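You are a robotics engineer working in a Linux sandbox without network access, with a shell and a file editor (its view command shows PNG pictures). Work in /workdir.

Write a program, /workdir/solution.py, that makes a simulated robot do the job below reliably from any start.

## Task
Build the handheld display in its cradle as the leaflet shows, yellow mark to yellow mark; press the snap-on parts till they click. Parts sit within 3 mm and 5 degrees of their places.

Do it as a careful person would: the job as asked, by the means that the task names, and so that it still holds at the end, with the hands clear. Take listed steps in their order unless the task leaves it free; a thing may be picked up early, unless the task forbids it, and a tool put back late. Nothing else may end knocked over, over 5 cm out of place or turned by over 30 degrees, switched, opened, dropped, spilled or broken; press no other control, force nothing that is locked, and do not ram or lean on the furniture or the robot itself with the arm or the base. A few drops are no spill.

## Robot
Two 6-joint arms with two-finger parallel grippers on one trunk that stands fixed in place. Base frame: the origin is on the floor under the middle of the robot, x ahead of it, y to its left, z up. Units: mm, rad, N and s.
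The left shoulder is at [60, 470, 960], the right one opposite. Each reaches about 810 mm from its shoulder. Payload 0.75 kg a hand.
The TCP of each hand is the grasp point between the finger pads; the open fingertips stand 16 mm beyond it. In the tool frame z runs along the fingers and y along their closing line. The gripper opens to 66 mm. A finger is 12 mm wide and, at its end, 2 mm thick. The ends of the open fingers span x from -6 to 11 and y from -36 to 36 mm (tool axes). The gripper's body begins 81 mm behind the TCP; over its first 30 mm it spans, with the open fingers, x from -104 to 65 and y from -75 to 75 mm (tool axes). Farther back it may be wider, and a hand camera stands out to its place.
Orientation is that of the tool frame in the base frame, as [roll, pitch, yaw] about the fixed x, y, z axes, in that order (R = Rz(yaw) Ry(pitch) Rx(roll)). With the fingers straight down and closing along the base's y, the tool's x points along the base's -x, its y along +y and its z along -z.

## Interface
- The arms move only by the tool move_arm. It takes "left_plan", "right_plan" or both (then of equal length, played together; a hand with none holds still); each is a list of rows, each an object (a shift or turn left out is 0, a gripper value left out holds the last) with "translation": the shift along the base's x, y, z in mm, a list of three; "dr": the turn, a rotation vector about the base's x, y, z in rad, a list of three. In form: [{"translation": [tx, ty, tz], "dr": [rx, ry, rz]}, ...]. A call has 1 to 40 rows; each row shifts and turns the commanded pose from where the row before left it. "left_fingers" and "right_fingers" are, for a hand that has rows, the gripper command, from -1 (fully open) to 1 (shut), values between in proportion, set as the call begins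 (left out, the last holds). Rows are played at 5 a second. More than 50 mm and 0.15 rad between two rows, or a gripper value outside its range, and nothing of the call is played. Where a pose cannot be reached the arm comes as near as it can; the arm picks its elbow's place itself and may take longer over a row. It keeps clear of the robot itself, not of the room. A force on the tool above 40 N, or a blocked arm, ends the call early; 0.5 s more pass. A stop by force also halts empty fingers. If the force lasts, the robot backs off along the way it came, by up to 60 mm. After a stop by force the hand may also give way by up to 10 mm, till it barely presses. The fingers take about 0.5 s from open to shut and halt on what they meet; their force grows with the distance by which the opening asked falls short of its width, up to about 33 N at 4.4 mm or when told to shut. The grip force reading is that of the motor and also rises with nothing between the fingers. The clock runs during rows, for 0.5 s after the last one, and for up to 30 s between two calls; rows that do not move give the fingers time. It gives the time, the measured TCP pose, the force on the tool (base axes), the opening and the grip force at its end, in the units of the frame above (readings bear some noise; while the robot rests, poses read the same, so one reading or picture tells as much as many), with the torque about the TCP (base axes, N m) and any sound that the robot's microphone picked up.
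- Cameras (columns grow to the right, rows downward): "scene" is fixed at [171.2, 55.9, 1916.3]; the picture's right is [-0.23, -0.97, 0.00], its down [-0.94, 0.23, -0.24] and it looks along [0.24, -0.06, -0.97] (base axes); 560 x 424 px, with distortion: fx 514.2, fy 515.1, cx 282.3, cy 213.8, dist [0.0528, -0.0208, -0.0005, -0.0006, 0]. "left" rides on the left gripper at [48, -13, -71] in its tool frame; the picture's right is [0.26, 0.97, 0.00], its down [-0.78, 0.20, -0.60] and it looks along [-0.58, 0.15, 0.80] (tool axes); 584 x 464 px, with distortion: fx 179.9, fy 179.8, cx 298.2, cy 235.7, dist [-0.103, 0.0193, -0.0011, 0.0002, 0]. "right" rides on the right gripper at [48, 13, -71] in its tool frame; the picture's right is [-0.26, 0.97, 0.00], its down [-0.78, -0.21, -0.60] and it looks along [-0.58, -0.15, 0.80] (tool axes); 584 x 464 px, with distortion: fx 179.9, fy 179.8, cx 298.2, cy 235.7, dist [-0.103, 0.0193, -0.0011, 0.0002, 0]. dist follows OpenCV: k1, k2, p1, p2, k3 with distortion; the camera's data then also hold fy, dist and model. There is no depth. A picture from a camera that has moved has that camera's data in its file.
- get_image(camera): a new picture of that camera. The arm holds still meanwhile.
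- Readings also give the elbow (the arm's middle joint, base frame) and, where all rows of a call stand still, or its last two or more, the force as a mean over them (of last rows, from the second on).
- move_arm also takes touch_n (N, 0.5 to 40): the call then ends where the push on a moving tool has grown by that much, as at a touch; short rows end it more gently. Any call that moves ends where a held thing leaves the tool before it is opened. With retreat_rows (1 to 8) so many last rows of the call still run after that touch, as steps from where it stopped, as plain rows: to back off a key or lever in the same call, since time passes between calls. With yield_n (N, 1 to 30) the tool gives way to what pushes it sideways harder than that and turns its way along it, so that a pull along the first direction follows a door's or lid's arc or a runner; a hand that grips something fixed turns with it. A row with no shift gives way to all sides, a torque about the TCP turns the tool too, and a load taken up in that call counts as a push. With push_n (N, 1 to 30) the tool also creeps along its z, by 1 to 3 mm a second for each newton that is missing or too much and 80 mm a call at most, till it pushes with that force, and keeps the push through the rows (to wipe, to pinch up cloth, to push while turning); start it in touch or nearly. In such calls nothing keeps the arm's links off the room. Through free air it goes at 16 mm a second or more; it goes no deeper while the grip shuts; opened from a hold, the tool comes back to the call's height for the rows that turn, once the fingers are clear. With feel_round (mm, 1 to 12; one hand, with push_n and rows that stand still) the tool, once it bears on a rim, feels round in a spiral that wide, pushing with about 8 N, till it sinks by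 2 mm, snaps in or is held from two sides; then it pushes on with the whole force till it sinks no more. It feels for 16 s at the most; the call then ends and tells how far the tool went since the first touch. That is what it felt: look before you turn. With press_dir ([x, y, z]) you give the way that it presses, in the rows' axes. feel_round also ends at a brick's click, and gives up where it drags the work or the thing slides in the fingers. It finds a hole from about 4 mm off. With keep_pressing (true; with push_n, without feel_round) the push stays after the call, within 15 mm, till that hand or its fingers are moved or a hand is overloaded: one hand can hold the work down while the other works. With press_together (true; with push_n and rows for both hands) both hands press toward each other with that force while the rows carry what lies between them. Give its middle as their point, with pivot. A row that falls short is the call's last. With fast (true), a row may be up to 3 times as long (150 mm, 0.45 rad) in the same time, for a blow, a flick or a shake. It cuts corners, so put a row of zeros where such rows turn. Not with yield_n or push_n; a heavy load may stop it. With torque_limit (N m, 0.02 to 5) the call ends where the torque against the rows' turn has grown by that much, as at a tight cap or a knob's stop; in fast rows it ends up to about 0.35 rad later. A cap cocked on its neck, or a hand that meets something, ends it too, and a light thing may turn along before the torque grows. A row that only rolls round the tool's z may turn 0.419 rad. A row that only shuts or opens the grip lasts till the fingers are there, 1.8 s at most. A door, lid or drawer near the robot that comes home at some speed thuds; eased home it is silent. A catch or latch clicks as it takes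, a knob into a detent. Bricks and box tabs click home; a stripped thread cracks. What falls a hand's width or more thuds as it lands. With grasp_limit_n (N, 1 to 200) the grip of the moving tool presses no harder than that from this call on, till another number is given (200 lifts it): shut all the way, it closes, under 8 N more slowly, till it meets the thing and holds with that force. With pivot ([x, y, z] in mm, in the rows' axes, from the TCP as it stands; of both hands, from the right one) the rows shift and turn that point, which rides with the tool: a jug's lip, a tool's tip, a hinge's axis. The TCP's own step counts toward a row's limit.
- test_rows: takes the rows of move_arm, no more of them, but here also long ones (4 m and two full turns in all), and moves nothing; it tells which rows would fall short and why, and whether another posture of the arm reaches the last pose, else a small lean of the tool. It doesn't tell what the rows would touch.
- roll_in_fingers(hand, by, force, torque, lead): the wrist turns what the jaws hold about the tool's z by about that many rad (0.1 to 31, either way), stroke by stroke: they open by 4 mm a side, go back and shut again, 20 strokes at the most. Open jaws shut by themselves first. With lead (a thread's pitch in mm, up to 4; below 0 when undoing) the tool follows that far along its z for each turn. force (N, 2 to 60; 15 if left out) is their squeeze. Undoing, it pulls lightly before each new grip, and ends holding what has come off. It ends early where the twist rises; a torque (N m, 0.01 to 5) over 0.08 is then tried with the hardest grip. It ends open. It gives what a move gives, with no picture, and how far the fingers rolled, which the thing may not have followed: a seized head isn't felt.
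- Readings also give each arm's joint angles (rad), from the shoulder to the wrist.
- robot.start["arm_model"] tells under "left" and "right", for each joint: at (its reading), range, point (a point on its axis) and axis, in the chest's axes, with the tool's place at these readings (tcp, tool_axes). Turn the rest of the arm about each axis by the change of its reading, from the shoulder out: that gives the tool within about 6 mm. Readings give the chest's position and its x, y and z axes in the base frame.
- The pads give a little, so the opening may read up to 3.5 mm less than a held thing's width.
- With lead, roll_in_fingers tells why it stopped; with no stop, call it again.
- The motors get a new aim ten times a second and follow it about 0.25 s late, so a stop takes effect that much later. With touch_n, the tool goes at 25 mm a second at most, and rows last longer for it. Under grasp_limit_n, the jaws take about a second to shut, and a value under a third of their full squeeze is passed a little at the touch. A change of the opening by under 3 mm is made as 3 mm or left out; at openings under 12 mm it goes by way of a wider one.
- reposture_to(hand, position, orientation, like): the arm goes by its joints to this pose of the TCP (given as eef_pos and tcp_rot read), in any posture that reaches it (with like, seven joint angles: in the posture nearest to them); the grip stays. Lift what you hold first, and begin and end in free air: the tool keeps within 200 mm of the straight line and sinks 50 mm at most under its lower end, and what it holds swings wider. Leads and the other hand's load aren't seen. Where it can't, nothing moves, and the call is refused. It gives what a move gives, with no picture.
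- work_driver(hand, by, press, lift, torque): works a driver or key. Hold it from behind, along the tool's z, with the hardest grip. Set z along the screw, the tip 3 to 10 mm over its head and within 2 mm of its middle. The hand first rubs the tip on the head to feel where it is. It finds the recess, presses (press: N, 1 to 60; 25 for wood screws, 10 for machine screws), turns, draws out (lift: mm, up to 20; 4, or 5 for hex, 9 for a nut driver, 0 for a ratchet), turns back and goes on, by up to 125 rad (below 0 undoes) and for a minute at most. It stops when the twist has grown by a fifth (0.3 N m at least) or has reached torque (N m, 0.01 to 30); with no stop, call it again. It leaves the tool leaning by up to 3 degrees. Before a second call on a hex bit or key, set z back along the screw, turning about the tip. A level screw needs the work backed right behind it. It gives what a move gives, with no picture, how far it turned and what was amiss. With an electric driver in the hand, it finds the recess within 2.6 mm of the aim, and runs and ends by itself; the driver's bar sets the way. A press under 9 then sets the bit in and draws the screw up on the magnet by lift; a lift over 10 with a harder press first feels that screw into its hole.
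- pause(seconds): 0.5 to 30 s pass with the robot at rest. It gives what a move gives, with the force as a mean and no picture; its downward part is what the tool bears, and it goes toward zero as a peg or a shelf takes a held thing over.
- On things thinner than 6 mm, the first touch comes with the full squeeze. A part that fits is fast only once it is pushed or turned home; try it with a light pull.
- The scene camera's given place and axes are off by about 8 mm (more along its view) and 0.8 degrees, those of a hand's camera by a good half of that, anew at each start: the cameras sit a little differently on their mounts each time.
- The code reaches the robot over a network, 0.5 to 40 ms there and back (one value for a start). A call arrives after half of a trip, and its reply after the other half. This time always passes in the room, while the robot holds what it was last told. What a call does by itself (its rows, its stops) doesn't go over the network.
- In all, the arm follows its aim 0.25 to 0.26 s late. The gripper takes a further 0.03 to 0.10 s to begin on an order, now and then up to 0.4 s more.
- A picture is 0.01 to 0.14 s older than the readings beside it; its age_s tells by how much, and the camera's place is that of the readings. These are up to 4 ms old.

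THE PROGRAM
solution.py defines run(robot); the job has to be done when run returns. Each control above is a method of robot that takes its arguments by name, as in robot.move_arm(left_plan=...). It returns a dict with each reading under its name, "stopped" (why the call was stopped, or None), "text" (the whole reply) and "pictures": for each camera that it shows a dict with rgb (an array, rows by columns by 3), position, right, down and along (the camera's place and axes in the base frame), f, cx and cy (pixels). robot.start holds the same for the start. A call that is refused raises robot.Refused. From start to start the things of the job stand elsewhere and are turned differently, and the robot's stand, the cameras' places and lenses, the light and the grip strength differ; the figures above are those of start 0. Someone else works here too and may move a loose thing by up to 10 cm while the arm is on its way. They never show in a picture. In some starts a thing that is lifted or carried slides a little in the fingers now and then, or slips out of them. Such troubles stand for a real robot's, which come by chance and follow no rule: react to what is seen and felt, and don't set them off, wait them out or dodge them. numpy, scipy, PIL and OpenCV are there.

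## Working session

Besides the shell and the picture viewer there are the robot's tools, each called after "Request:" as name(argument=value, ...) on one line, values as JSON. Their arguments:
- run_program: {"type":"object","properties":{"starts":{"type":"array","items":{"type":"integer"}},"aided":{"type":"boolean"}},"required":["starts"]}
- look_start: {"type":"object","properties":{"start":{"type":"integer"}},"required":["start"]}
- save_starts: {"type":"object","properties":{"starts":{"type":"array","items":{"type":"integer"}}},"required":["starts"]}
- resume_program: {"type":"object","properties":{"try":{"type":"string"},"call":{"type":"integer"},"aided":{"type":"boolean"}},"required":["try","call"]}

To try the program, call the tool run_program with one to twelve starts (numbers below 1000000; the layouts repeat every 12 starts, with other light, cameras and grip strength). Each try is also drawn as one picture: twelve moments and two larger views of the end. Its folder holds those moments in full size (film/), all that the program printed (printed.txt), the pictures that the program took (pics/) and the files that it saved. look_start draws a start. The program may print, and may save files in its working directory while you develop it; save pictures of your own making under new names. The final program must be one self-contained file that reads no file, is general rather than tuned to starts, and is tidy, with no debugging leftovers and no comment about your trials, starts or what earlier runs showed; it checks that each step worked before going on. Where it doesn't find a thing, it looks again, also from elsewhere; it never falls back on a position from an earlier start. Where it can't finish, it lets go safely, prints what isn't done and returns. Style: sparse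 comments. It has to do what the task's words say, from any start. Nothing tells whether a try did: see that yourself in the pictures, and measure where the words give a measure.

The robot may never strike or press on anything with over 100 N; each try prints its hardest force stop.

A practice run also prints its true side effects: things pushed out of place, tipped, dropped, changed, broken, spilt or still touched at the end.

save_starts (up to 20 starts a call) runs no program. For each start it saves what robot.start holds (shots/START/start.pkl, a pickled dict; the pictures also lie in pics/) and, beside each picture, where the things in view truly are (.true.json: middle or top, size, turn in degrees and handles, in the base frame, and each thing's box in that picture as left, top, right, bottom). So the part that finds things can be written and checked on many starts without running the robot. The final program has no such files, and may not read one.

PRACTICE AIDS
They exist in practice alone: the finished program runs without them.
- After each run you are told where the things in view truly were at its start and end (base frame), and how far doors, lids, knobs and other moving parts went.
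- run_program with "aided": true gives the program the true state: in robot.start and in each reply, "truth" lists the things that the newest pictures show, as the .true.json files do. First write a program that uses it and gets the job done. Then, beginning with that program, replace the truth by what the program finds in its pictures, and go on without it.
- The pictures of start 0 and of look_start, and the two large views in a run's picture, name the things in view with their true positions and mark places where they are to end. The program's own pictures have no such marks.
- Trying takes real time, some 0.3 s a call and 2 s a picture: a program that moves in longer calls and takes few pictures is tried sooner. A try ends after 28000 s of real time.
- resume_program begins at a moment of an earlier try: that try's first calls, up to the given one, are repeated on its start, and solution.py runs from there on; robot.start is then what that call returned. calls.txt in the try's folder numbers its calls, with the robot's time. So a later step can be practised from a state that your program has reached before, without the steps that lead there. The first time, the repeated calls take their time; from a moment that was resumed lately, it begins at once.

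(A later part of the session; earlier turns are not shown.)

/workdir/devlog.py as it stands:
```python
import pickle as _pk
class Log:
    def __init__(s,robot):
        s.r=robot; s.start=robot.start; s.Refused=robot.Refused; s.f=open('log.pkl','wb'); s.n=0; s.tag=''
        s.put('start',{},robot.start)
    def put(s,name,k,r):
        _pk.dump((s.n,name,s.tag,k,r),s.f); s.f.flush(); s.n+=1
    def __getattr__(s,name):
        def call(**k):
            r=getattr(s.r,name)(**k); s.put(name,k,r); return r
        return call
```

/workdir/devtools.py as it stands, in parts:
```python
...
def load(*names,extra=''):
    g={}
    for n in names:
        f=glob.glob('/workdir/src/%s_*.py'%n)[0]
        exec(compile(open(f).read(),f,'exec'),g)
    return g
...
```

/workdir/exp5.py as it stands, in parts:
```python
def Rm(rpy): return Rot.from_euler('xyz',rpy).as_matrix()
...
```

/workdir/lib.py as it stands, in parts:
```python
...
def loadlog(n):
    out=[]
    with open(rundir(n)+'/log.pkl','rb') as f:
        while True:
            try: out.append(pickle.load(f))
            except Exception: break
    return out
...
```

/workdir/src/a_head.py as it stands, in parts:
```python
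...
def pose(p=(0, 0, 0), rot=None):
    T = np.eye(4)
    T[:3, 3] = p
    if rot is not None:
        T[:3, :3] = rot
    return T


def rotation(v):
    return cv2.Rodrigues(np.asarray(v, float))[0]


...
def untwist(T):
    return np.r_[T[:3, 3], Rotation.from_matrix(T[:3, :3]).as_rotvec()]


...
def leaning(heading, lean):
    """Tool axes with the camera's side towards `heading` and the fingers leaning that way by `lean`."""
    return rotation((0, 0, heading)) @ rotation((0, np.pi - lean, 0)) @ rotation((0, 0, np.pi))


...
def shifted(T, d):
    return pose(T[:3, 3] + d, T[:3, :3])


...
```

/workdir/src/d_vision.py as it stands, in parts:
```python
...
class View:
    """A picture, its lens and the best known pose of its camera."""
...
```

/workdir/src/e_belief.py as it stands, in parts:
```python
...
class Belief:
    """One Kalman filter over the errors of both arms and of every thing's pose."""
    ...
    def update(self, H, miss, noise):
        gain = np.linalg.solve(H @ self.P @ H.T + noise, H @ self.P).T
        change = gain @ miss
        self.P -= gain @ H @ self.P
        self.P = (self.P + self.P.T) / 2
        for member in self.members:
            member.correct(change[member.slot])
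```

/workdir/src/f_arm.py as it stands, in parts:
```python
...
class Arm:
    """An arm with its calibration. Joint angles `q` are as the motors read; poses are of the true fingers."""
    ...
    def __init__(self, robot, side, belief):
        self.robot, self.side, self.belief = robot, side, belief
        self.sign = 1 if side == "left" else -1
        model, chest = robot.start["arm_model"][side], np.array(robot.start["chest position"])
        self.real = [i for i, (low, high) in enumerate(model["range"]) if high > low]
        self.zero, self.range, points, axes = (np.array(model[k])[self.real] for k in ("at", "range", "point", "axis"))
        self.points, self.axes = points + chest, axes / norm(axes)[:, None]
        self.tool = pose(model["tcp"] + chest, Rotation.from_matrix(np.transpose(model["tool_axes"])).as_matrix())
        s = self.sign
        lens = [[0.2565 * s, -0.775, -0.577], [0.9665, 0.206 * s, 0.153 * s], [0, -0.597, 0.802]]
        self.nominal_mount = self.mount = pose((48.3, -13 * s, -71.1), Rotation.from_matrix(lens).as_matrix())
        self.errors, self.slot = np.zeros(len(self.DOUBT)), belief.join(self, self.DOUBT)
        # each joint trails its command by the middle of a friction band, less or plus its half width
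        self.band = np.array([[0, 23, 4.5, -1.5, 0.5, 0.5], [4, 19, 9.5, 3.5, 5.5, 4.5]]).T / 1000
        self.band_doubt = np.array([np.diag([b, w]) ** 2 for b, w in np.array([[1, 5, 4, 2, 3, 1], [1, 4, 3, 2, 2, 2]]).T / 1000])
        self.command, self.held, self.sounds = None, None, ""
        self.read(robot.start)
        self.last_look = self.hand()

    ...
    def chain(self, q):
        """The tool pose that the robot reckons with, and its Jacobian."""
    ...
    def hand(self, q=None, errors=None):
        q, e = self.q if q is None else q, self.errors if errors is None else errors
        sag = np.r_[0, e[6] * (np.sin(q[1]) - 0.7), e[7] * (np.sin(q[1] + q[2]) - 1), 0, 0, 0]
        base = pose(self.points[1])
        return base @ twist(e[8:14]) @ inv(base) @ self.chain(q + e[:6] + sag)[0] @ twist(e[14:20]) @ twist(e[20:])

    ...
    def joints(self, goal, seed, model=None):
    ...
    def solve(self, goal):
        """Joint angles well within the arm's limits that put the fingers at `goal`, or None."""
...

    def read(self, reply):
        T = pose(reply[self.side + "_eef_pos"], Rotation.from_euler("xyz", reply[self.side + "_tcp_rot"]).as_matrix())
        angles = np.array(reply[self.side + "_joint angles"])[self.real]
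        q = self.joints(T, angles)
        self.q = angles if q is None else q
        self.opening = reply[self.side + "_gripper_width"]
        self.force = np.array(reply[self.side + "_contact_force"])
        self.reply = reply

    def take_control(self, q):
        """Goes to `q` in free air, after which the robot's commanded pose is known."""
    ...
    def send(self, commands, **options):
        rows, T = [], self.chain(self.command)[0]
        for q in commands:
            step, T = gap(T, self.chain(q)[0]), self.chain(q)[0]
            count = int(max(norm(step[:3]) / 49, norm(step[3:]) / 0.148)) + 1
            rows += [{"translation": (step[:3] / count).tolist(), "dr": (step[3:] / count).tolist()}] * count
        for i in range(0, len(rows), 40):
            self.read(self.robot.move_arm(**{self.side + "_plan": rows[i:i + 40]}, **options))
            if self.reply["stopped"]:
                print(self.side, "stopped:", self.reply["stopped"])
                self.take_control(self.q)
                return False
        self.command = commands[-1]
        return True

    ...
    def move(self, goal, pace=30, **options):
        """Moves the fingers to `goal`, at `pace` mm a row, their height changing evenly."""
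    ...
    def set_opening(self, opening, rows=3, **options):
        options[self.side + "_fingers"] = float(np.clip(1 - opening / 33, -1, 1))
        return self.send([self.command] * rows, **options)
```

```bash
cd /workdir; cat > exp6.py <<'E'
def run(robot):
    robot=Log(robot)
    B=Belief();A={h:Arm(robot,h,B) for h in('left','right')}
    def P(a,x,y,z,hd,ln): return pose((x,a.sign*y,z),leaning(-a.sign*hd*DEG,ln*DEG))
    def settle(a,goal,n,tag):
        for i in range(n):
            robot.tag=tag;a.move(goal,pace=10)
            ERR.append((a.side,tag,i,gap(goal,a.hand()),a.q-a.solve(goal),a.band.copy()))
    ERR=[]
    for a in A.values(): a.take_control(a.solve(P(a,380,520,930,90,0)))
    for h,a in A.items():
        for x,y,z,hd,ln in((480,480,885,90,0),(480,360,885,90,0),(480,240,885,90,0),(480,110,885,90,8)):
            a.move(P(a,x,y,z,hd,ln));robot.tag='survey';robot.get_image(camera=h)
        for x,y,z,hd,ln in((490,40,850,90,20),(470,60,840,135,20),(450,30,840,60,30),(430,40,850,20,25),(500,0,835,90,28)):
            try: a.move(P(a,x,y,z,hd,ln))
            except Trouble: print('skip',h,hd);continue
            robot.tag='calib';robot.get_image(camera=h)
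        settle(a,P(a,500,0,825,90,25),3,'hover')
        for k in range(3):
            settle(a,P(a,500+(1.5,-1,.5)[k],(1,1,-1)[k],825,90,25),2,'side')
            for z in(810,807,804,801): settle(a,P(a,500+(1.5,-1,.5)[k],(1,1,-1)[k],z,90,25),1,'down')
            a.move(P(a,470,60,850,100,25));settle(a,P(a,500,0,825,90,25),2,'hover')
        robot.tag='calib';robot.get_image(camera=h)
        a.set_opening(0)
        robot.tag='shut';robot.get_image(camera=h)
        a.move(P(a,500,0,790,90,25))
        T=a.chain(a.command)[0];f0=a.force[2]
        robot.tag='press'
        for k in range(22):
            T=shifted(T,(0,0,-5));q=a.joints(T,a.command)
            if q is None or q[1]>1.21: print('limit',h,k);break
            if not a.send([q]*3): break
            if a.force[2]-f0>22: break
        robot.tag='pressed';robot.get_image(camera=h)
        a.take_control(a.solve(P(a,480,30,860,90,25)))
        a.set_opening(66)
        if h=='right':
            a.move(P(a,480,200,880,120,0));a.move(P(a,570,190,850,175,-20));robot.tag='leaflet';robot.get_image(camera=h)
            a.move(P(a,480,200,880,120,0))
        a.move(P(a,380,520,930,90,0))
    _pk.dump(ERR,open('err.pkl','wb'))
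E
cat src/a_* src/b_* src/c_* src/d_* src/e_* src/f_* devlog.py exp6.py > solution.py
```

```text
(no output)
```

Request:
run_program(starts=[108,109])

```text
start 108: the program ran to its end; ended at 280 s after 146 calls; force stops 1, the hardest at 40 N; side effects: none; picture: runs/010_start108/film.png
truly, at the start (base frame, mm): back shell middle [356.0, -126.0, 752.0], turned -111.0 degrees; round speaker middle [441.0, -402.0, 745.0], turned -122.0 degrees; white spacer middle [631.0, -244.0, 752.0], turned -87.0 degrees; white spacer middle [634.0, -296.0, 752.0], turned -87.0 degrees; white spacer middle [636.0, -348.0, 752.0], turned -87.0 degrees; white spacer middle [639.0, -400.0, 752.0], turned -87.0 degrees; circuit board middle [342.0, 342.0, 771.0], turned -100.0 degrees; light guide middle [434.0, 365.0, 758.0], turned -105.0 degrees; diffuser middle [414.0, 275.0, 757.0], turned -102.0 degrees; black screen middle [395.0, 185.0, 758.0], turned -99.0 degrees; battery middle [372.0, -347.0, 745.0], turned -84.0 degrees; backlight frame middle [311.0, 200.0, 763.0], turned -102.0 degrees; steel bezel middle [497.0, 257.0, 756.0], turned -102.0 degrees; front cover middle [475.0, -222.0, 751.0], turned -102.0 degrees; red key cap middle [681.0, -241.0, 752.0], turned -87.0 degrees; yellow key cap middle [684.0, -293.0, 752.0], turned -87.0 degrees
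truly, at the end (base frame, mm): back shell middle [356.0, -126.0, 752.0], turned -111.0 degrees; round speaker middle [441.0, -402.0, 745.0], turned -122.0 degrees; circuit board middle [342.0, 342.0, 771.0], turned -100.0 degrees; light guide middle [434.0, 365.0, 758.0], turned -105.0 degrees; diffuser middle [414.0, 275.0, 757.0], turned -102.0 degrees; black screen middle [395.0, 185.0, 758.0], turned -99.0 degrees; battery middle [372.0, -347.0, 745.0], turned -84.0 degrees; backlight frame middle [311.0, 200.0, 763.0], turned -102.0 degrees; steel bezel middle [497.0, 257.0, 756.0], turned -102.0 degrees; front cover middle [475.0, -222.0, 751.0], turned -102.0 degrees; black wheel cap middle [689.0, -397.0, 754.0], turned -87.0 degrees; panel holder middle [414.0, 275.0, 748.0], turned -102.0 degrees; tare key middle [409.0, -852.0, 791.0], slid to -0.0 (shut 0.0, open 2.0); peg holder middle [660.0, -320.0, 745.0], turned -87.0 degrees; bench scale middle [335.0, -910.0, 778.0], turned 90.0 degrees
truly, parts that move: tare key slides from 0 (shut) to 2 (open) mm: -0 at the start, -0 to -0 on the way, -0 at the end
left stopped: stopped in row 2 (left hand): the force on the tool passed its limit at 40 N (the readings are from after the stop); the commanded pose is now the measured one

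start 109: the program ran to its end; ended at 279 s after 144 calls; force stops 1, the hardest at 40 N; side effects: none; picture: runs/010_start109/film.png
truly, at the start (base frame, mm): back shell middle [367.0, -188.0, 752.0], turned -75.0 degrees; round speaker middle [514.0, -385.0, 745.0], turned -105.0 degrees; white spacer middle [628.0, -217.0, 752.0], turned -86.0 degrees; white spacer middle [631.0, -269.0, 752.0], turned -86.0 degrees; white spacer middle [634.0, -320.0, 752.0], turned -86.0 degrees; white spacer middle [637.0, -372.0, 752.0], turned -86.0 degrees; circuit board middle [401.0, 339.0, 771.0], turned -74.0 degrees; light guide middle [474.0, 400.0, 758.0], turned -79.0 degrees; diffuser middle [496.0, 311.0, 757.0], turned -76.0 degrees; black screen middle [518.0, 221.0, 758.0], turned -73.0 degrees; battery middle [462.0, -358.0, 745.0], turned -94.0 degrees; backlight frame middle [436.0, 198.0, 763.0], turned -76.0 degrees; steel bezel middle [578.0, 331.0, 756.0], turned -76.0 degrees; front cover middle [525.0, -208.0, 751.0], turned -97.0 degrees; red key cap middle [677.0, -213.0, 752.0], turned -86.0 degrees; yellow key cap middle [681.0, -265.0, 752.0], turned -86.0 degrees
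truly, at the end (base frame, mm): back shell middle [367.0, -188.0, 752.0], turned -75.0 degrees; round speaker middle [514.0, -385.0, 745.0], turned -105.0 degrees; white spacer middle [628.0, -217.0, 752.0], turned -86.0 degrees; white spacer middle [631.0, -269.0, 752.0], turned -86.0 degrees; white spacer middle [634.0, -320.0, 752.0], turned -86.0 degrees; white spacer middle [637.0, -372.0, 752.0], turned -86.0 degrees; circuit board middle [401.0, 339.0, 771.0], turned -74.0 degrees; light guide middle [474.0, 400.0, 758.0], turned -79.0 degrees; diffuser middle [496.0, 311.0, 757.0], turned -76.0 degrees; black screen middle [518.0, 221.0, 758.0], turned -73.0 degrees; battery middle [462.0, -358.0, 745.0], turned -94.0 degrees; backlight frame middle [436.0, 198.0, 763.0], turned -76.0 degrees; steel bezel middle [578.0, 331.0, 756.0], turned -76.0 degrees; front cover middle [525.0, -208.0, 751.0], turned -97.0 degrees; red key cap middle [677.0, -213.0, 752.0], turned -86.0 degrees; yellow key cap middle [681.0, -265.0, 752.0], turned -86.0 degrees
left stopped: stopped in row 2 (left hand): the force on the tool passed its limit at 40 N (the readings are from after the stop); the commanded pose is now the measured one
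```

```bash
cd /workdir; cat > t2.py <<'E'
from devtools import *
import sys
G=load('a','b','c','d','e','f');globals().update({k:v for k,v in G.items() if not k.startswith('__')})
np.set_printoptions(precision=1,suppress=True,linewidth=200)
d=sys.argv[1]
E=pickle.load(open(d+'/err.pkl','rb'))
for h,tag,i,g,dq,band in E: print(h[0],tag.ljust(6),i,g[:3].round(2),g[3:]*1000,dq*1000,band[:,0]*1000,band[:,1]*1000)
E
python3 t2.py runs/010_start108 | sed 's/  */ /g'; cat > t3.py <<'E'
from devtools import *
import sys
G=load('a','b','c','d','e','f');globals().update({k:v for k,v in G.items() if not k.startswith('__')})
np.set_printoptions(precision=1,suppress=True,linewidth=200)
L=loadlog(sys.argv[1])
class R: start=L[0][4]
A={h:Arm(R,h,Belief()) for h in('left','right')}
for i,name,tag,k,r in L:
    if name=='reposture_to':
        a=A[k['hand']];a.T=pose(k['position'],Rm(k['orientation']));a.read(r)
    if name=='move_arm':
        h='left' if 'left_plan' in k else 'right';a=A[h]
        for row in k[h+'_plan']: a.T=pose(a.T[:3,3]+row['translation'],rotation(row['dr'])@a.T[:3,:3])
        a.read(r)
        if tag=='press':
            qc=a.joints(a.T,a.q);J=a.chain(a.q)[1]
            print(h[0],r[h+'_eef_pos'],'%.1f'%a.T[2,3],a.force,r[h+'_ft_torque'],(a.q-qc)*1000,(J.T@np.r_[a.force,np.array(r[h+'_ft_torque'])*1000])/1000,r['stopped'])
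print(r['text'])
E
python3 t3.py runs/010_start108 | sed 's/  */ /g'
```

```text
l hover 0 [1.7 1. 2.5] [ 1.3 -6. 4.6] [-1.2 -5.2 1.4 -6.2 -1.3 4.4] [ 0.8 26.4 1.9 -4. 6. 0.7] [ 2.5 19.3 3.2 3.7 1.5 1. ]
l hover 1 [-0.5 -1.2 2. ] [-5.7 1.4 -2.9] [ 0.2 -0.9 -3.3 6. 2.8 -3. ] [ 0.8 25.8 0.7 -1.3 6.7 -0.4] [ 2.5 19.5 2.9 1.4 1.3 1. ]
l hover 2 [ 0.4 -0.5 -1.9] [-0.7 -1.4 3.5] [ 0.7 3.3 0.1 -0.8 -6. 2.4] [ 0.8 28.2 0.7 -1.5 4. 0. ] [ 2.5 18.9 2.9 1.2 1. 1. ]
l side 0 [ 0.3 0.6 -0.8] [0.3 1.4 2.1] [-1.1 0.5 1.5 0.6 -1. 0.6] [ 0.4 28.2 1.1 -1.4 3.8 0.2] [ 2.2 18.9 3.2 1.1 1.1 1.1]
l side 1 [ 0.4 -0.3 -1. ] [-1.7 -1.4 5.5] [ 0.4 -0.2 4.3 -0.2 -7.9 3.5] [ 0.5 28. 2.3 -1.4 3.8 0.2] [ 2.1 18.8 3.8 1.1 1.1 1.1]
l down 0 [-0.5 1.5 -2.2] [5.3 5.1 1.4] [-1. 1.7 2.7 -1.4 2.6 1.8] [ 0.2 29.1 3.4 -1.6 4.5 0.5] [ 1.9 18.2 3.1 1.3 1.7 1.4]
l down 0 [ 1.2 -0.4 1.1] [-1.7 -3.3 3.3] [-0.2 0.8 -4.9 -1.9 -0.6 3.6] [ 0.2 29.7 1.8 -2. 4.4 1.1] [ 2. 18.1 2.2 1.5 1.6 1.8]
l down 0 [0.4 0. 2.1] [ 0.3 -1.4 2.5] [ 0.2 -3.1 -1. -2.6 2. 4.3] [ 0.2 27.4 1.4 -2.4 4.8 1.9] [ 2. 18.7 2.4 1.8 1.9 2.2]
l down 0 [-0.2 0.2 -2.7] [0.3 1.4 4.1] [ 0.1 2. 5.2 0.8 -6.9 1.8] [ 0.2 28.9 2.8 -2.2 3.4 2.2] [ 2. 18.3 1.7 1.7 1.2 2.3]
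l hover 0 [0.3 0.1 0.6] [ 0.3 -0.4 4. ] [ 0.1 -1.4 0.6 -1.7 -0.7 4.5] [ 0.2 29.1 3.4 -4.5 2. 3. ] [ 2. 19.1 1.7 1.7 1.1 1. ]
l hover 1 [-0.8 -0.4 -0.8] [-1.7 5.1 3.4] [ 0.3 0.7 1.8 3.9 -0.8 3.1] [ 0.2 29.6 4. -2.9 2. 4.3] [ 2. 19. 2. 1. 1.1 2. ]
l side 0 [-0.2 0.2 -2.6] [0.3 1.4 3.1] [ 0. 1.6 5.5 0.9 -6.5 0.8] [ 0.3 30.4 6.2 -2.7 0.1 4.5] [ 2. 19.7 1. 1.2 1. 2.1]
l side 1 [-0.5 0.4 -1.3] [ 0.3 1.4 -1.9] [-0.3 -0.2 4.8 1.9 -2.2 -3.7] [ 0.3 30.3 7.3 -2.7 -0.5 4.5] [ 2. 19.7 1.8 1.2 1.3 2.1]
l down 0 [-0.3 -0.5 3. ] [-3.7 -0.5 -7. ] [-0.4 -3.3 -2.5 4. 5.7 -6.9] [ 0.1 28.2 6.6 -1.7 0.9 2.5] [ 2.1 20.8 2.3 1. 2.1 1.2]
l down 0 [-0.7 0.6 -4.3] [2.3 1.5 1.1] [ 0.4 2.8 8.5 0.4 -8.6 -1.8] [ 0.2 30.2 8.6 -1.6 -1.2 1.9] [ 2. 20.3 1.1 1.1 1.2 1.6]
l down 0 [-0.5 0.6 -0.6] [ 3.3 1.5 -0.9] [ 0.2 -0.2 1.5 -1.9 2. 0.5] [ 0.3 30. 9. -1.6 -0.7 1.9] [ 2.1 20.3 1.4 1.1 1. 1.6]
l down 0 [ 0.5 -0.5 2.5] [-3.7 -3.2 -1.7] [-0.3 -3.5 -0.4 1.4 -0.1 -2.5] [ 0.3 27.4 9. -1.3 -0.7 1.3] [ 2.1 21. 1.4 1. 1. 1.3]
l hover 0 [-1. 1.4 -1.8] [ 3.3 5.1 -0.6] [-1. -1.8 8.7 1.4 -0.2 -2.1] [-0. 27.3 11.2 -1.7 -0.6 0.3] [ 2.4 21.9 4.3 1.7 1.1 1.7]
l hover 1 [-0.4 0.6 -0.5] [2.3 1.5 3.1] [ 0.2 -2.4 5.7 -1.6 -1.9 3.3] [ 0. 25.6 13.8 -2.2 -0.6 1.3] [ 2.3 22.3 5.1 1.5 1.1 1.3]
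l side 0 [ 0.3 -0.7 -2.9] [ 3.3 0.5 -1.4] [ 1.1 11.8 -14.6 -3.1 5.1 2.1] [ 0.4 34.6 6.2 -2.2 0.8 1.3] [ 2.2 20.1 3.1 1.5 1. 1.3]
l side 1 [-0.7 0.3 -0.6] [ 3.3 -1.4 -2.5] [ 1.2 -2. 5.1 -3. -1.6 -1.5] [ 0.9 33.6 8.6 -3.2 0.3 0.8] [ 2.6 19.1 1.1 2.2 1. 1. ]
l down 0 [ 1.3 -1.3 6.3] [-6.7 -4.2 1.8] [-0.3 -5. -9.5 0.8 6.2 3.8] [ 0.8 30.3 6.1 -3. 1.7 1.6] [ 2.6 20.7 3.1 2.1 1.8 1.6]
l down 0 [-0.5 0.1 0.4] [-0.7 1.4 -3.9] [-0.4 -1. 0.8 2.5 2.4 -4.4] [ 0.6 29.6 6.3 -3. 2.2 0.8] [ 2.6 20.9 2.9 2.1 2. 1.1]
l down 0 [ 0.1 0.2 -2.3] [2.3 0.4 4.6] [ 0.5 2.9 1.5 -2.5 -4.3 4.6] [ 0.8 31.7 6.7 -3.7 1.3 1.8] [ 2.6 20.4 2.8 1.6 1.7 1. ]
l down 0 [ 1.2 -0.7 1.7] [-4.7 -3.3 1.3] [-0.7 -0.1 -4.3 1.5 -1.2 -0.2] [ 0.6 31.7 6.7 -3.4 1. 1.8] [ 2.4 20.4 2.8 1.4 1.6 1. ]
l hover 0 [ 0.5 -0.2 4. ] [ 0.3 -3.2 0.3] [ 0.5 -4. -5.7 -4. 6.6 4.1] [ 1.1 26.3 4.5 -5. 1.7 3.3] [ 2.4 20.9 1. 1. 1. 1. ]
l hover 1 [-0.1 -0.1 -2.2] [-1.7 4.2 -0.1] [-1. 5.3 -2.6 4.7 0. -2.2] [ 0.7 30.2 3.4 -3.4 1.7 2.6] [ 2.1 19.9 2. 1. 1. 1. ]
r hover 0 [1.3 0.5 3.8] [ 4.7 -3.3 -6.3] [-0.6 -4.5 -2.5 -0.4 -0.4 6.2] [ 0. 25.3 5.8 0.9 -1. -1.1] [ 2.4 18.6 5.7 1. 2.6 4.9]
r hover 1 [ 0.1 -0.8 -2.2] [-1.3 -1.4 4.5] [-1. 1.2 4.7 0.4 -3.9 -7.6] [-0.3 26.2 8.1 0.9 -1. -4.9] [ 2.6 18.4 3.5 1. 2.6 1.3]
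r hover 2 [-0.1 -0.7 -1.9] [-1.3 -0.5 3. ] [-0.7 0.5 5.1 0.4 -3.6 -5.4] [-0.4 26.4 10. 0.9 -2.4 -6.6] [ 2.7 18.6 5. 1. 3. 2.9]
r side 0 [ 0.4 -0.6 0.6] [0.7 1.4 0.9] [-1.8 -0. -1.8 1.8 3.4 -2. ] [-1.1 26.4 9.2 0.9 -1.2 -7.1] [ 2.2 18.6 4.7 1. 2.7 3.2]
r side 1 [1.4 0.3 1.9] [ 3.7 -3.3 -1.3] [-1.3 0.2 -5.8 0.5 0.7 0.2] [-1.4 26.4 6.7 1. -0.9 -7.1] [ 2.4 18.6 6.3 1.1 3. 3.2]
r down 0 [-1.4 -0.4 -0.9] [-0.3 3.2 3.7] [ 0.1 -2.6 8.2 3.5 -1.3 -5.3] [-1.3 24.4 11.2 2. -1.4 -9.2] [ 2.4 19.1 4.8 1. 2.7 1.8]
r down 0 [0.4 0.8 1.5] [1.7 0.4 0.4] [ 0.1 2.8 -10.2 0.5 6.4 2.1] [-1.3 26.5 6.4 2.1 0.5 -8.6] [ 2.4 18.6 1.8 1.1 3.6 1.4]
r down 0 [-1. -0.1 -2. ] [1.7 1.4 0.9] [ 0.2 -1.9 11. 4.3 -8.2 -5. ] [-1.3 25.1 10.2 2.1 -2.4 -9.9] [ 2.4 19. 1. 1.1 2.6 1. ]
r down 0 [-0.4 0.3 -2. ] [-1.3 4.2 2.1] [ 0.1 7.8 -9.1 1.4 5.8 -0.3] [-1.3 30.8 7.8 2.4 -0.2 -9.9] [ 2.4 17.5 1. 1.2 1.1 1. ]
r hover 0 [-0.3 -0.5 2.1] [-0.3 -1.4 -4.5] [ 0.5 -9. 10.7 -2.2 -4.1 4.3] [-1.5 27.4 12.2 2.8 -2.6 -7.6] [ 2.1 21.3 3.9 1. 1.8 1. ]
r hover 1 [-0.6 0.1 -0.9] [1.7 1.4 3.9] [-0.2 0.4 2.8 4. -1.4 -5.9] [-1.6 27.7 13.4 4. -3. -9.7] [ 2.1 21.3 4.3 1. 2. 1. ]
r side 0 [ 0.1 -0.1 -2.1] [-2.3 -1.5 0.5] [ 0.5 3.1 0.3 -2.4 -2.9 -0.6] [-1.6 29.3 13.5 3.5 -3.9 -9.8] [ 2.1 22.7 4.2 1. 1.4 1.1]
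r side 1 [-0.3 -0.4 -0.8] [-0.3 0.4 -1.6] [-0. -2.2 7.1 0.3 -4.6 -0.1] [-1.6 27.7 13.5 3.6 -4.9 -9.8] [ 2. 22.3 4.2 1. 2.1 1.1]
r down 0 [-1.1 -0.6 -2.7] [-1.4 5.1 2.6] [-0.5 2.4 4.1 3.7 -0.3 -4.4] [ -1.6 29.2 15.4 4.2 -5. -10.9] [ 2. 21.5 3.5 1. 2. 1. ]
r down 0 [0.5 0.6 1.5] [ 1.7 -1.5 1.5] [-0. 1.1 -6.9 0.1 3.9 -0.2] [ -1.6 30. 12.6 4.2 -4.1 -10.9] [ 2.1 21.3 1.5 1. 2.5 1. ]
r down 0 [0.6 0.7 2.5] [ 3.7 -5.1 0.8] [ 0.3 -4.1 0.6 0.1 -2.4 -1.5] [ -1.6 27. 12.8 4.2 -4.7 -11.2] [ 2.1 22. 1.4 1. 2.2 1. ]
r down 0 [ 0.1 -0. 1.5] [ 1.7 -0.5 -5. ] [ 0.1 -5.1 5.6 0. -3.6 4.3] [ -1.6 23.1 14. 4.2 -5.6 -11.2] [ 2.1 23. 1. 1. 1.9 1. ]
r hover 0 [-0. -1.3 -4.8] [-5.3 5.1 0.6] [-1.5 8.7 -2.5 -0.4 1.8 -1.5] [ -2.9 33.8 9.3 4.1 -2.6 -10.4] [ 2.3 21.7 1.6 1. 1. 1.9]
r hover 1 [-0. -0. 1.7] [ 0.7 -1.4 -2.5] [ 0.4 -4.8 3.9 -1.1 -1.6 2.7] [-2.8 31.4 10.9 4.1 -3.2 -9.4] [ 2.2 19.4 1. 1. 1. 1.6]
r side 0 [0.1 0.5 4. ] [ 1.7 -3.3 3.7] [ 0.4 -4.4 -4.4 -0.9 6. -1.1] [-2.7 28.6 9.7 4.1 -1.9 -9.4] [ 2.2 20.9 1. 1. 1. 1.6]
r side 1 [-0.1 0.1 -3. ] [-1.3 1.5 -3.1] [ 0.6 4.5 0.8 -0.5 -4.4 2.5] [-2.5 31.9 9.9 4.1 -2.9 -8.7] [ 2.4 20. 1. 1. 1. 1.4]
r down 0 [ 0.2 -0.3 -0.4] [-3.3 1.4 1.9] [-0.3 4.7 -9. -2.5 7.8 1.1] [-2.6 35.5 8.2 3.3 -1.4 -8.3] [ 2.3 19.1 2.3 1.4 2. 1.7]
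r down 0 [-0.6 0.1 -0.6] [0.7 0.5 3.5] [ 0.2 -0.2 2.7 2.2 -1.1 -4.5] [-2.5 35.4 8.8 3.9 -1.6 -9.5] [ 2.3 19. 2. 1.1 1.9 1. ]
r down 0 [0.4 0.3 2.9] [ 1.7 -1.5 1.5] [-0.3 -2.6 -4.2 -0. 5. -0.1] [-2.5 33.8 7.7 3.8 -0.6 -9.5] [ 2.3 19.9 1.2 1.1 2.3 1. ]
r down 0 [-0.1 0. 2.3] [ 1.7 -3.2 0.7] [ 0.3 -7.5 7.7 -0.2 -3.4 -1.7] [-2.4 28.3 9.2 3.8 -1.4 -9.8] [ 2.2 21.4 1. 1.1 2. 1. ]
r hover 0 [ 0.7 -0.4 2.7] [-2.3 -0.5 -2.1] [-0.5 -1.1 -7.7 -4.3 8.6 5.8] [-2.8 28.3 6. 2.8 1.6 -6.7] [ 2.3 21.9 1. 1. 1. 1. ]
r hover 1 [-0.6 -0.2 -1.3] [-2.3 -1.5 6.5] [ 0.6 0.8 2.2 -0.9 -0.5 -6.5] [-2.6 28.9 6.8 2.5 1.4 -8.9] [ 2.2 21.8 1. 1.1 1. 1. ]
l [501.0, -1.3, 792.2] 801.9 [ 2.1 -2.8 1. ] [0.13, 0.11, -0.05] [-0.4 14. 1.1 -0.6 4.7 4.6] [ 0.3 -1. -1. 0.2 -0.5 0. ] None
l [501.9, -2.1, 791.3] 796.9 [ 3.6 -2.5 3.5] [0.15, 0.1, -0.08] [ 0. 5.7 5.2 -1.2 -0.3 4.9] [-0.5 -2.8 -2.2 0.1 -0.8 -0. ] None
l [501.8, -2.0, 786.5] 791.9 [ 3.3 -1.3 3.3] [0.11, 0.11, -0.09] [ 0. 4.8 6.4 -1.2 -0.5 4.8] [-0.9 -2.5 -1.9 0. -0.7 -0. ] None
l [501.4, -2.0, 780.8] 786.9 [-0.4 0.1 2.3] [0.17, 0.13, -0.08] [ 0.3 6.8 4.5 -1. 1.5 4.9] [ 0.2 -1.2 -0.5 0.1 0.2 -0. ] None
l [501.7, -2.2, 776.6] 781.9 [ 3.8 -2.3 3.2] [0.17, 0.15, -0.08] [ 0.1 6.7 2.2 -0.8 2.7 4.5] [-0.7 -2.6 -2. 0.1 -0.8 -0. ] None
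l [500.3, -1.1, 768.9] 776.9 [-4.2 3.2 2.8] [0.14, 0.1, -0.09] [-0.1 6.9 10.2 1. 0.7 1.6] [ 0.7 -0.6 0.6 0.1 1.1 -0. ] None
l [500.1, -1.0, 763.5] 771.9 [-3.7 3.6 2.6] [0.15, 0.09, -0.09] [ 0.4 8. 8.9 -1.2 1.9 5.1] [ 0.2 -0.5 0.7 -0.1 1. -0. ] None
l [500.3, -1.2, 763.1] 766.9 [-9.2 9.2 7.4] [0.19, 0.15, -0.07] [-0.2 1. 7.8 -0.4 9.3 5. ] [ 0.4 -2. 1.2 0. 2.3 0. ] None
l [501.2, -1.9, 762.9] 761.9 [-14.4 13.9 12.5] [0.16, 0.13, -0.05] [-0.8 -6.7 8.2 1.1 11.1 6. ] [ 0.7 -3.9 1.2 0.2 3.4 0. ] None
l [501.6, -2.4, 762.9] 756.9 [-18.4 18.5 16.8] [0.02, 0.11, -0.04] [ -1.1 -14.8 8.3 1.8 16.5 5.3] [ 0.6 -5.6 1.2 0.3 4.2 0. ] None
l [501.8, -2.5, 762.8] 751.9 [-19.9 20.1 20.9] [0.21, 0.27, -0.1] [ -1.2 -23.3 8.4 -0.4 24.1 9.1] [ 0.6 -7.5 0.6 0.4 4.6 0. ] None
l [503.8, -2.1, 762.9] 746.9 [-1.9 2.3 4.4] [-0.02, -0.15, 0.0] [ -5.1 -27.5 0.5 2. 35.3 11.1] [-0.1 -2.4 -0.9 0.1 0.2 -0.1] stopped in row 2 (left hand): the force on the tool passed its limit at 40 N (the readings are from after the stop); the commanded pose is now the measured one
r [499.9, -0.2, 788.7] 801.6 [-8.5 -6.4 1.2] [-0.07, 0.06, 0.04] [-1.7 14.9 8.7 -0.1 5.6 0.5] [ 1.2 1.1 2.4 0. 2.1 -0. ] None
r [501.0, 0.4, 787.1] 796.6 [-3.1 -3.1 2.5] [-0.14, 0.14, 0.09] [-1.3 10.8 5.8 -3.5 5.9 2.1] [ 0.2 -0.7 0.4 0. 0.9 -0. ] None
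r [501.4, 1.8, 783.9] 791.6 [3. 2.1 2.5] [-0.15, 0.13, 0.09] [-1.4 7.8 8.4 3.4 -1. -5.9] [-0.4 -2.1 -1.6 0.1 -0.6 -0. ] None
r [501.5, 1.8, 779.9] 786.6 [2. 2.2 2.9] [-0.13, 0.14, 0.07] [-1.9 6.6 7.7 4.3 0.6 -8.8] [ 0.1 -2.2 -1.6 0.3 -0.5 -0. ] None
r [501.4, 1.6, 774.4] 781.6 [2.3 2.4 2.6] [-0.2, 0.12, 0.09] [-1.7 6.9 8.6 3.4 -0.2 -5.9] [ 0.1 -2.1 -1.6 0.2 -0.5 -0. ] None
r [501.4, 1.6, 770.1] 776.6 [1.2 0.9 3.1] [-0.17, 0.15, 0.06] [-1.7 3. 14.6 4.7 -4.9 -7.3] [-0.1 -2.1 -1.2 0.2 -0.2 0. ] None
r [501.2, 1.2, 764.1] 771.6 [-0.1 -1.4 2.7] [-0.18, 0.15, 0.1] [-2. 5.6 12.2 4.1 -2.3 -7.3] [-0.5 -1.3 -0.4 -0.1 0.3 -0. ] None
r [501.7, 1.5, 762.6] 766.6 [-1.8 -2.2 6.9] [-0.19, 0.17, 0.06] [-2.5 -0.4 13.1 5.1 -0.3 -7.6] [-0.1 -3.6 -1.4 0.2 0.4 0. ] None
r [501.9, 1.6, 762.5] 761.6 [-12.7 -13.2 12.6] [-0.12, 0.08, 0.03] [-3.3 -8.4 12.9 6. 7.5 -4.4] [ 0.2 -4.4 0.7 0.1 2.9 0. ] None
r [502.1, 1.9, 762.4] 756.6 [ -8.7 -10.5 17. ] [-0.33, 0.36, 0.15] [ -3.7 -18. 16.5 7.2 11.2 -6.2] [-0.4 -7.8 -1.8 0.4 2.2 0. ] None
r [502.3, 2.0, 762.3] 751.6 [-18.4 -21. 22.5] [-0.29, 0.33, 0.15] [ -5. -27.6 20.2 10.8 16. -5.6] [-0.5 -8.6 0.1 0.2 4.5 0. ] None
clock: 280.1
left_eef_pos: [380.5, 519.9, 936.3]
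left_tcp_rot: [-3.121, 0.003, -1.571]
left_contact_force: [0.0, -0.4, 0.5]
left_ft_torque: [0.0, -0.01, -0.02]
left_gripper_width: 66.0
left_grip_force: 0.2
left_joint angles: [-0.155, -0.038, 0.0, 2.044, 0.002, 1.115, 1.414]
left_elbow: [107.2, 477.0, 1261.9]
right_eef_pos: [381.6, -519.9, 936.0]
right_tcp_rot: [3.123, 0.004, 1.572]
right_contact_force: [3.0, -1.3, -0.9]
right_ft_torque: [0.03, -0.01, 0.01]
right_gripper_width: 66.0
right_grip_force: 0.1
right_joint angles: [-0.154, -0.033, 0.0, 2.039, 0.002, 1.119, 1.414]
right_elbow: [108.9, -478.1, 1262.1]
right joints allow a turn about the tool's z of: [1.571, -4.363]
chest position: [0.3, 0.0, 959.9]
chest axes: [[1.0, 0.0, 0.0], [0.0, 1.0, 0.0], [0.0, 0.0, 1.0]]
stops so far: 1, the hardest at 40 N
```

```bash
cd /workdir; cat > t4.py <<'E'
from devtools import *
import sys
G=load('a','b','c','d','e','f');globals().update({k:v for k,v in G.items() if not k.startswith('__')})
np.set_printoptions(precision=2,suppress=True,linewidth=200)
for d in sys.argv[1:]:
  L=loadlog(d)
  class R: start=L[0][4]
  A={h:Arm(R,h,Belief()) for h in('left','right')}
  for h,a in A.items():
    g=[];idle=[];c=[]
    for i,name,tag,k,r in L:
        if name=='move_arm':
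            T=pose(r[h+'_eef_pos'],Rm(r[h+'_tcp_rot']));q=np.array(r[h+'_joint angles'])[a.real]
            if h+'_plan' in k: g.append(gap(a.chain(q)[0],T)*[1,1,1,1e3,1e3,1e3]);last=(T,q)
            else: idle.append(np.r_[r[h+'_eef_pos'],np.array(r[h+'_tcp_rot'])*1000,q*1000])
        if name=='get_image' and k['camera']==h:
            C=View(r['pictures'][h]).T@inv(a.nominal_mount)
            c.append(np.r_[gap(last[0],C),gap(a.chain(last[1])[0],C)]*([1,1,1,1e3,1e3,1e3]*2))
    g=np.array(g);print(h,g.mean(0),g.std(0))
    print(np.array(idle)[20:34])
    print(np.array(c))
E
python3 t4.py runs/010_start108 | sed 's/  */ /g'
```

```text
left [ 0. -0.02 -0.16 0.21 -0.13 -0.02] [0.31 0.25 0.42 0.93 1.02 0.98]
[[ 380.6 519.9 936.4 -3119. 3. -1573. -155. -38. 2044. 2. 1115. 1414. ]
 [ 380.6 519.9 936.4 -3119. 3. -1571. -155. -38. 2044. 2. 1115. 1414. ]
 [ 380.5 519.9 936.3 -3119. 3. -1571. -155. -38. 2044. 2. 1115. 1414. ]
 [ 380.6 519.9 936.3 -3119. 3. -1571. -155. -38. 2044. 2. 1115. 1414. ]
 [ 380.6 519.9 936.3 -3119. 3. -1571. -155. -38. 2044. 2. 1115. 1414. ]
 [ 380.6 519.9 936.3 -3119. 3. -1571. -155. -38. 2044. 2. 1115. 1414. ]
 [ 380.6 519.9 936.3 -3119. 3. -1571. -155. -38. 2044. 2. 1115. 1414. ]
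 [ 380.6 519.9 936.3 -3119. 3. -1571. -155. -38. 2044. 2. 1115. 1414. ]
 [ 380.6 519.9 936.3 -3119. 3. -1571. -155. -38. 2044. 2. 1115. 1414. ]
 [ 380.6 519.9 936.3 -3119. 3. -1571. -155. -38. 2044. 2. 1115. 1414. ]
 [ 380.6 519.9 936.3 -3119. 3. -1571. -155. -38. 2044. 2. 1115. 1414. ]
 [ 380.6 519.9 936.3 -3119. 3. -1571. -155. -38. 2044. 2. 1115. 1414. ]
 [ 380.6 519.9 936.3 -3119. 3. -1571. -155. -38. 2044. 2. 1115. 1414. ]
 [ 380.5 519.9 936.3 -3119. 3. -1571. -155. -38. 2044. 2. 1115. 1414. ]]
[[-0.64 0.08 -0.06 -0.61 -0.76 -0.62 -0.2 0.36 0.2 0.49 -2.69 -1.7 ]
 [-0.45 0.31 0.25 0.63 -0.73 -0.13 -0.64 0.32 -0.11 -0.42 0.01 -0.17]
 [-0.6 0.38 0.07 0.55 0.33 -1.37 -0.67 0.15 0.7 -0.73 -0.85 -0.51]
 [-0.68 0.35 -0.14 0.59 -1.23 -0.8 -0.42 0.54 -0.45 -0.29 -0.88 0.67]
 [-1.03 0.14 -0.02 -0.07 -0.42 -0.9 -0.21 0.55 -0.06 -0.44 -0.96 0.8 ]
 [-0.56 0.34 -0.14 0.82 -0.22 -1.36 -0.52 0.42 -0.32 0.4 0.18 -0.87]
 [-0.87 0.16 0.03 0.03 -1.18 -0.26 -0.63 0.22 0.06 -0.55 -0.85 0.19]
 [-0.62 -0.23 0. 0.22 -2.31 -1.11 -0.39 -0.21 0.25 0.7 -2.05 -0.97]
 [-0.83 0.22 0.01 -0.03 -1.06 0.82 -0.73 0.18 -0.08 -0.16 -0.12 -0.23]
 [-0.78 0.24 -0.12 0.66 -0.81 -0.11 -0.52 0.27 -0.05 0.25 -0.51 -0.24]
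 [-0.77 0.26 -0.12 0.11 0.01 0.22 -0.36 0.34 -0.46 0.08 -1.45 -0.16]
 [-1.27 0.09 0.69 0.91 1.69 -2.67 -1.42 0.12 -0.23 2.43 1.34 -3.92]]
right [ 0.03 0.07 0.02 -0.05 -0.15 -0.25] [0.37 0.28 0.42 1.02 0.96 1.18]
[[ 380.5 -519.8 932.5 3135. -2. 1574. -157. -24. 2040. 3. 1121. 1408. ]
 [ 380.6 -519.8 932.6 3135. -2. 1574. -157. -24. 2040. 3. 1121. 1408. ]
 [ 380.6 -519.8 932.7 3135. -2. 1574. -157. -24. 2040. 3. 1121. 1408. ]
 [ 380.6 -519.8 932.7 3135. -2. 1574. -157. -24. 2040. 3. 1121. 1408. ]
 [ 380.6 -519.8 932.7 3135. -2. 1574. -157. -24. 2040. 3. 1121. 1408. ]
 [ 380.5 -519.9 932.8 3135. -2. 1574. -157. -24. 2040. 3. 1121. 1408. ]
 [ 380.5 -519.9 932.8 3135. -2. 1574. -157. -24. 2040. 3. 1121. 1408. ]
 [ 380.5 -519.9 932.9 3133. -2. 1574. -157. -26. 2040. 3. 1121. 1408. ]
 [ 380.5 -519.9 932.9 3133. -2. 1574. -157. -26. 2040. 3. 1121. 1408. ]
 [ 380.5 -519.9 932.9 3133. -2. 1574. -157. -26. 2040. 3. 1121. 1408. ]
 [ 380.5 -519.9 933. 3133. -2. 1574. -157. -26. 2040. 3. 1121. 1408. ]
 [ 380.5 -519.9 933. 3133. -2. 1572. -157. -26. 2040. 3. 1121. 1408. ]
 [ 380.5 -519.9 933.1 3133. -2. 1572. -157. -26. 2040. 3. 1121. 1408. ]
 [ 380.5 -519.9 933.1 3133. -2. 1572. -157. -26. 2040. 3. 1121. 1408. ]]
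[[-1.47 -1.23 -1.91 1.18 0.2 0.51 -0.9 -0.98 -1.85 0.99 -1.53 1.83]
 [-1.48 -1.26 -1.98 0.55 -0.38 0.74 -1.79 -1.22 -2.2 1.36 0.78 0.14]
 [-1.45 -1.01 -1.87 0.05 -1.22 -0.18 -1.38 -0.93 -2.36 0.96 -0.46 0.93]
 [-1.42 -0.8 -2.23 0.94 -0.4 0.79 -0.97 -1.03 -1.97 0.97 -1.03 0.81]
 [-1.38 -0.24 -2.42 1.38 0.17 -0.09 -1.33 0.03 -2.34 0.78 -0.55 -0.38]
 [-0.78 -0.74 -2.52 0.86 -0.98 -0.53 -0.06 -0.53 -1.87 2.55 -1.58 -1.31]
 [-1.26 0.25 -2.78 0.98 -0.54 0.94 -1.17 0.02 -2.8 0.46 -0.66 -0.64]
 [-1.12 0.76 -2.46 0.85 -0.75 -0.2 -0.98 0.99 -1.75 1. -1.44 0.9 ]
 [-1.29 -0.07 -2.52 1.44 -0.02 1.27 -1.39 0.45 -2.07 1.2 -1.99 0.82]
 [-1.46 -0.38 -2.56 1.48 -0.27 -0.07 -1.96 0.05 -2.77 0.37 0.36 0.73]
 [-1.51 -0.11 -2.42 0.46 0.03 0.96 -0.85 -0.5 -2.13 1.4 -0.89 -1.59]
 [-1.1 -0.03 -2.67 0.44 -0.23 1.36 -1.04 -0.53 -3.29 -0.59 0.27 0.54]
 [ 1.61 -0.31 -1.03 0.75 0.4 1.94 1.34 -0.28 -1.75 0.88 1.11 0.84]]
```

```bash
cd /workdir; python3 - <<'E'
s=open('src/f_arm.py').read()
old=s[s.index("    def read(self, reply):"):s.index("        self.opening = reply")]
new='''    def stated_pose(self, reply):
        turn = Rotation.from_euler("xyz", reply[self.side + "_tcp_rot"])
        return pose(reply[self.side + "_eef_pos"], turn.as_matrix())

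    def read(self, reply):
        """The joint readings are coarse, so the tool's pose refines them."""
        angles = np.array(reply[self.side + "_joint angles"])[self.real]
        T, J = self.chain(angles)
        weight = 1 / np.array([0.05] * 3 + [0.0007] * 3) ** 2
        miss = gap(T, self.stated_pose(reply))
        self.q = angles + np.linalg.solve((J.T * weight) @ J + np.eye(6) / 0.0005 ** 2, (J.T * weight) @ miss)
'''
s=s.replace(old,new)
old=s[s.index("        s = self.sign\n"):s.index("        self.errors, self.slot")]
new='''        self.stated_mount = self.mount = inv(self.stated_pose(robot.start)) @ View(robot.start["pictures"][side]).T
'''
s=s.replace(old,new)
s=s.replace('''                self.take_control(self.q)
                return False''','''                self.command = self.q
                return False''')
open('src/f_arm.py','w').write(s)
E
cat > exp7.py <<'E'
def run(robot):
    robot=Log(robot)
    B=Belief();A={h:Arm(robot,h,B) for h in('left','right')}
    def P(a,x,y,z,hd,ln): return pose((x,a.sign*y,z),leaning(-a.sign*hd*DEG,ln*DEG))
    D=[]
    for a in A.values(): a.take_control(a.solve(P(a,380,520,930,90,0)))
    a=A['right']
    def go(tag,d,n=1):
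        a.send([a.command+np.array(d)/1000]*n);D.append((tag,a.reply['clock'],a.command.copy(),a.q.copy(),a.force.copy()))
    a.move(P(a,500,10,860,90,25))
    d=np.array([.5,2,1.2,1,1,1])
    for s,n in((1,15),(-1,36),(1,36)):
        for k in range(n): go('stair',d*s)
    for j in range(6):
        e=np.eye(6)[j]*d
        for s,n in((-1,14),(1,14)):
            for k in range(n): go('one%d'%j,e*s*2.5)
    for s in(-1,1,-1,1):
        go('big',d*s*35)
        for k in range(5): go('big',d*0)
        for m in range(4):
            go('big',-d*s*4)
            for k in range(2): go('big',d*0)
    _pk.dump(D,open('id.pkl','wb'))
E
cat src/a_* src/b_* src/c_* src/d_* src/e_* src/f_* devlog.py exp7.py > solution.py
python3 - <<'E'
from devtools import *
G=load('a','b','c','d','e','f');globals().update({k:v for k,v in G.items() if not k.startswith('__')})
np.set_printoptions(precision=2,suppress=True,linewidth=200)
for h in('left','right'):
    M=[]
    for i in range(32):
        class R: start=pickle.load(open(f'shots/{i}/start.pkl','rb'))
        M.append(Arm(R,h,Belief()).mount)
    print(np.array([untwist(inv(M[0])@m)*[1,1,1,1e3,1e3,1e3] for m in M]).std(0),np.mean([m[:3,3] for m in M],0),np.std([m[:3,3] for m in M],0))
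E
```

```text
[0.41 0.37 0.31 1.01 0.85 1.1 ] [ 48.19 -12.72 -71.17] [0.43 0.44 0.16]
[0.81 0.52 0.43 1.03 0.99 0.91] [ 48.24  12.83 -71.23] [0.7  0.78 0.17]
```

Request:
run_program(starts=[108,109])

```text
start 108: the program ran to its end; ended at 250 s after 330 calls; force stops 0; side effects: none; picture: runs/011_start108/film.png
truly, at the start (base frame, mm): back shell middle [356.0, -126.0, 752.0], turned -111.0 degrees; round speaker middle [441.0, -402.0, 745.0], turned -122.0 degrees; white spacer middle [631.0, -244.0, 752.0], turned -87.0 degrees; white spacer middle [634.0, -296.0, 752.0], turned -87.0 degrees; white spacer middle [636.0, -348.0, 752.0], turned -87.0 degrees; white spacer middle [639.0, -400.0, 752.0], turned -87.0 degrees; circuit board middle [342.0, 342.0, 771.0], turned -100.0 degrees; light guide middle [434.0, 365.0, 758.0], turned -105.0 degrees; diffuser middle [414.0, 275.0, 757.0], turned -102.0 degrees; black screen middle [395.0, 185.0, 758.0], turned -99.0 degrees; battery middle [372.0, -347.0, 745.0], turned -84.0 degrees; backlight frame middle [311.0, 200.0, 763.0], turned -102.0 degrees; steel bezel middle [497.0, 257.0, 756.0], turned -102.0 degrees; front cover middle [475.0, -222.0, 751.0], turned -102.0 degrees; red key cap middle [681.0, -241.0, 752.0], turned -87.0 degrees; yellow key cap middle [684.0, -293.0, 752.0], turned -87.0 degrees
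truly, at the end (base frame, mm): back shell middle [356.0, -126.0, 752.0], turned -111.0 degrees; round speaker middle [441.0, -402.0, 745.0], turned -122.0 degrees; circuit board middle [342.0, 342.0, 771.0], turned -100.0 degrees; light guide middle [434.0, 365.0, 758.0], turned -105.0 degrees; diffuser middle [414.0, 275.0, 757.0], turned -102.0 degrees; black screen middle [395.0, 185.0, 758.0], turned -99.0 degrees; battery middle [372.0, -347.0, 745.0], turned -84.0 degrees; backlight frame middle [311.0, 200.0, 763.0], turned -102.0 degrees; steel bezel middle [497.0, 257.0, 756.0], turned -102.0 degrees; front cover middle [475.0, -222.0, 751.0], turned -102.0 degrees; black wheel cap middle [689.0, -397.0, 754.0], turned -87.0 degrees; display leaflet middle [765.0, 57.0, 873.0], turned -92.0 degrees; panel holder middle [414.0, 275.0, 748.0], turned -102.0 degrees; peg holder middle [660.0, -320.0, 745.0], turned -87.0 degrees

start 109: the program ran to its end; ended at 251 s after 330 calls; force stops 0; side effects: none; picture: runs/011_start109/film.png
truly, at the start (base frame, mm): back shell middle [367.0, -188.0, 752.0], turned -75.0 degrees; round speaker middle [514.0, -385.0, 745.0], turned -105.0 degrees; white spacer middle [628.0, -217.0, 752.0], turned -86.0 degrees; white spacer middle [631.0, -269.0, 752.0], turned -86.0 degrees; white spacer middle [634.0, -320.0, 752.0], turned -86.0 degrees; white spacer middle [637.0, -372.0, 752.0], turned -86.0 degrees; circuit board middle [401.0, 339.0, 771.0], turned -74.0 degrees; light guide middle [474.0, 400.0, 758.0], turned -79.0 degrees; diffuser middle [496.0, 311.0, 757.0], turned -76.0 degrees; black screen middle [518.0, 221.0, 758.0], turned -73.0 degrees; battery middle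 [462.0, -358.0, 745.0], turned -94.0 degrees; backlight frame middle [436.0, 198.0, 763.0], turned -76.0 degrees; steel bezel middle [578.0, 331.0, 756.0], turned -76.0 degrees; front cover middle [525.0, -208.0, 751.0], turned -97.0 degrees; red key cap middle [677.0, -213.0, 752.0], turned -86.0 degrees; yellow key cap middle [681.0, -265.0, 752.0], turned -86.0 degrees
truly, at the end (base frame, mm): back shell middle [367.0, -188.0, 752.0], turned -75.0 degrees; round speaker middle [514.0, -385.0, 745.0], turned -105.0 degrees; white spacer middle [628.0, -217.0, 752.0], turned -86.0 degrees; white spacer middle [631.0, -269.0, 752.0], turned -86.0 degrees; white spacer middle [634.0, -320.0, 752.0], turned -86.0 degrees; white spacer middle [637.0, -372.0, 752.0], turned -86.0 degrees; circuit board middle [401.0, 339.0, 771.0], turned -74.0 degrees; light guide middle [474.0, 400.0, 758.0], turned -79.0 degrees; diffuser middle [496.0, 311.0, 757.0], turned -76.0 degrees; black screen middle [518.0, 221.0, 758.0], turned -73.0 degrees; battery middle [462.0, -358.0, 745.0], turned -94.0 degrees; backlight frame middle [436.0, 198.0, 763.0], turned -76.0 degrees; steel bezel middle [578.0, 331.0, 756.0], turned -76.0 degrees; front cover middle [525.0, -208.0, 751.0], turned -97.0 degrees; red key cap middle [677.0, -213.0, 752.0], turned -86.0 degrees; yellow key cap middle [681.0, -265.0, 752.0], turned -86.0 degrees
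```

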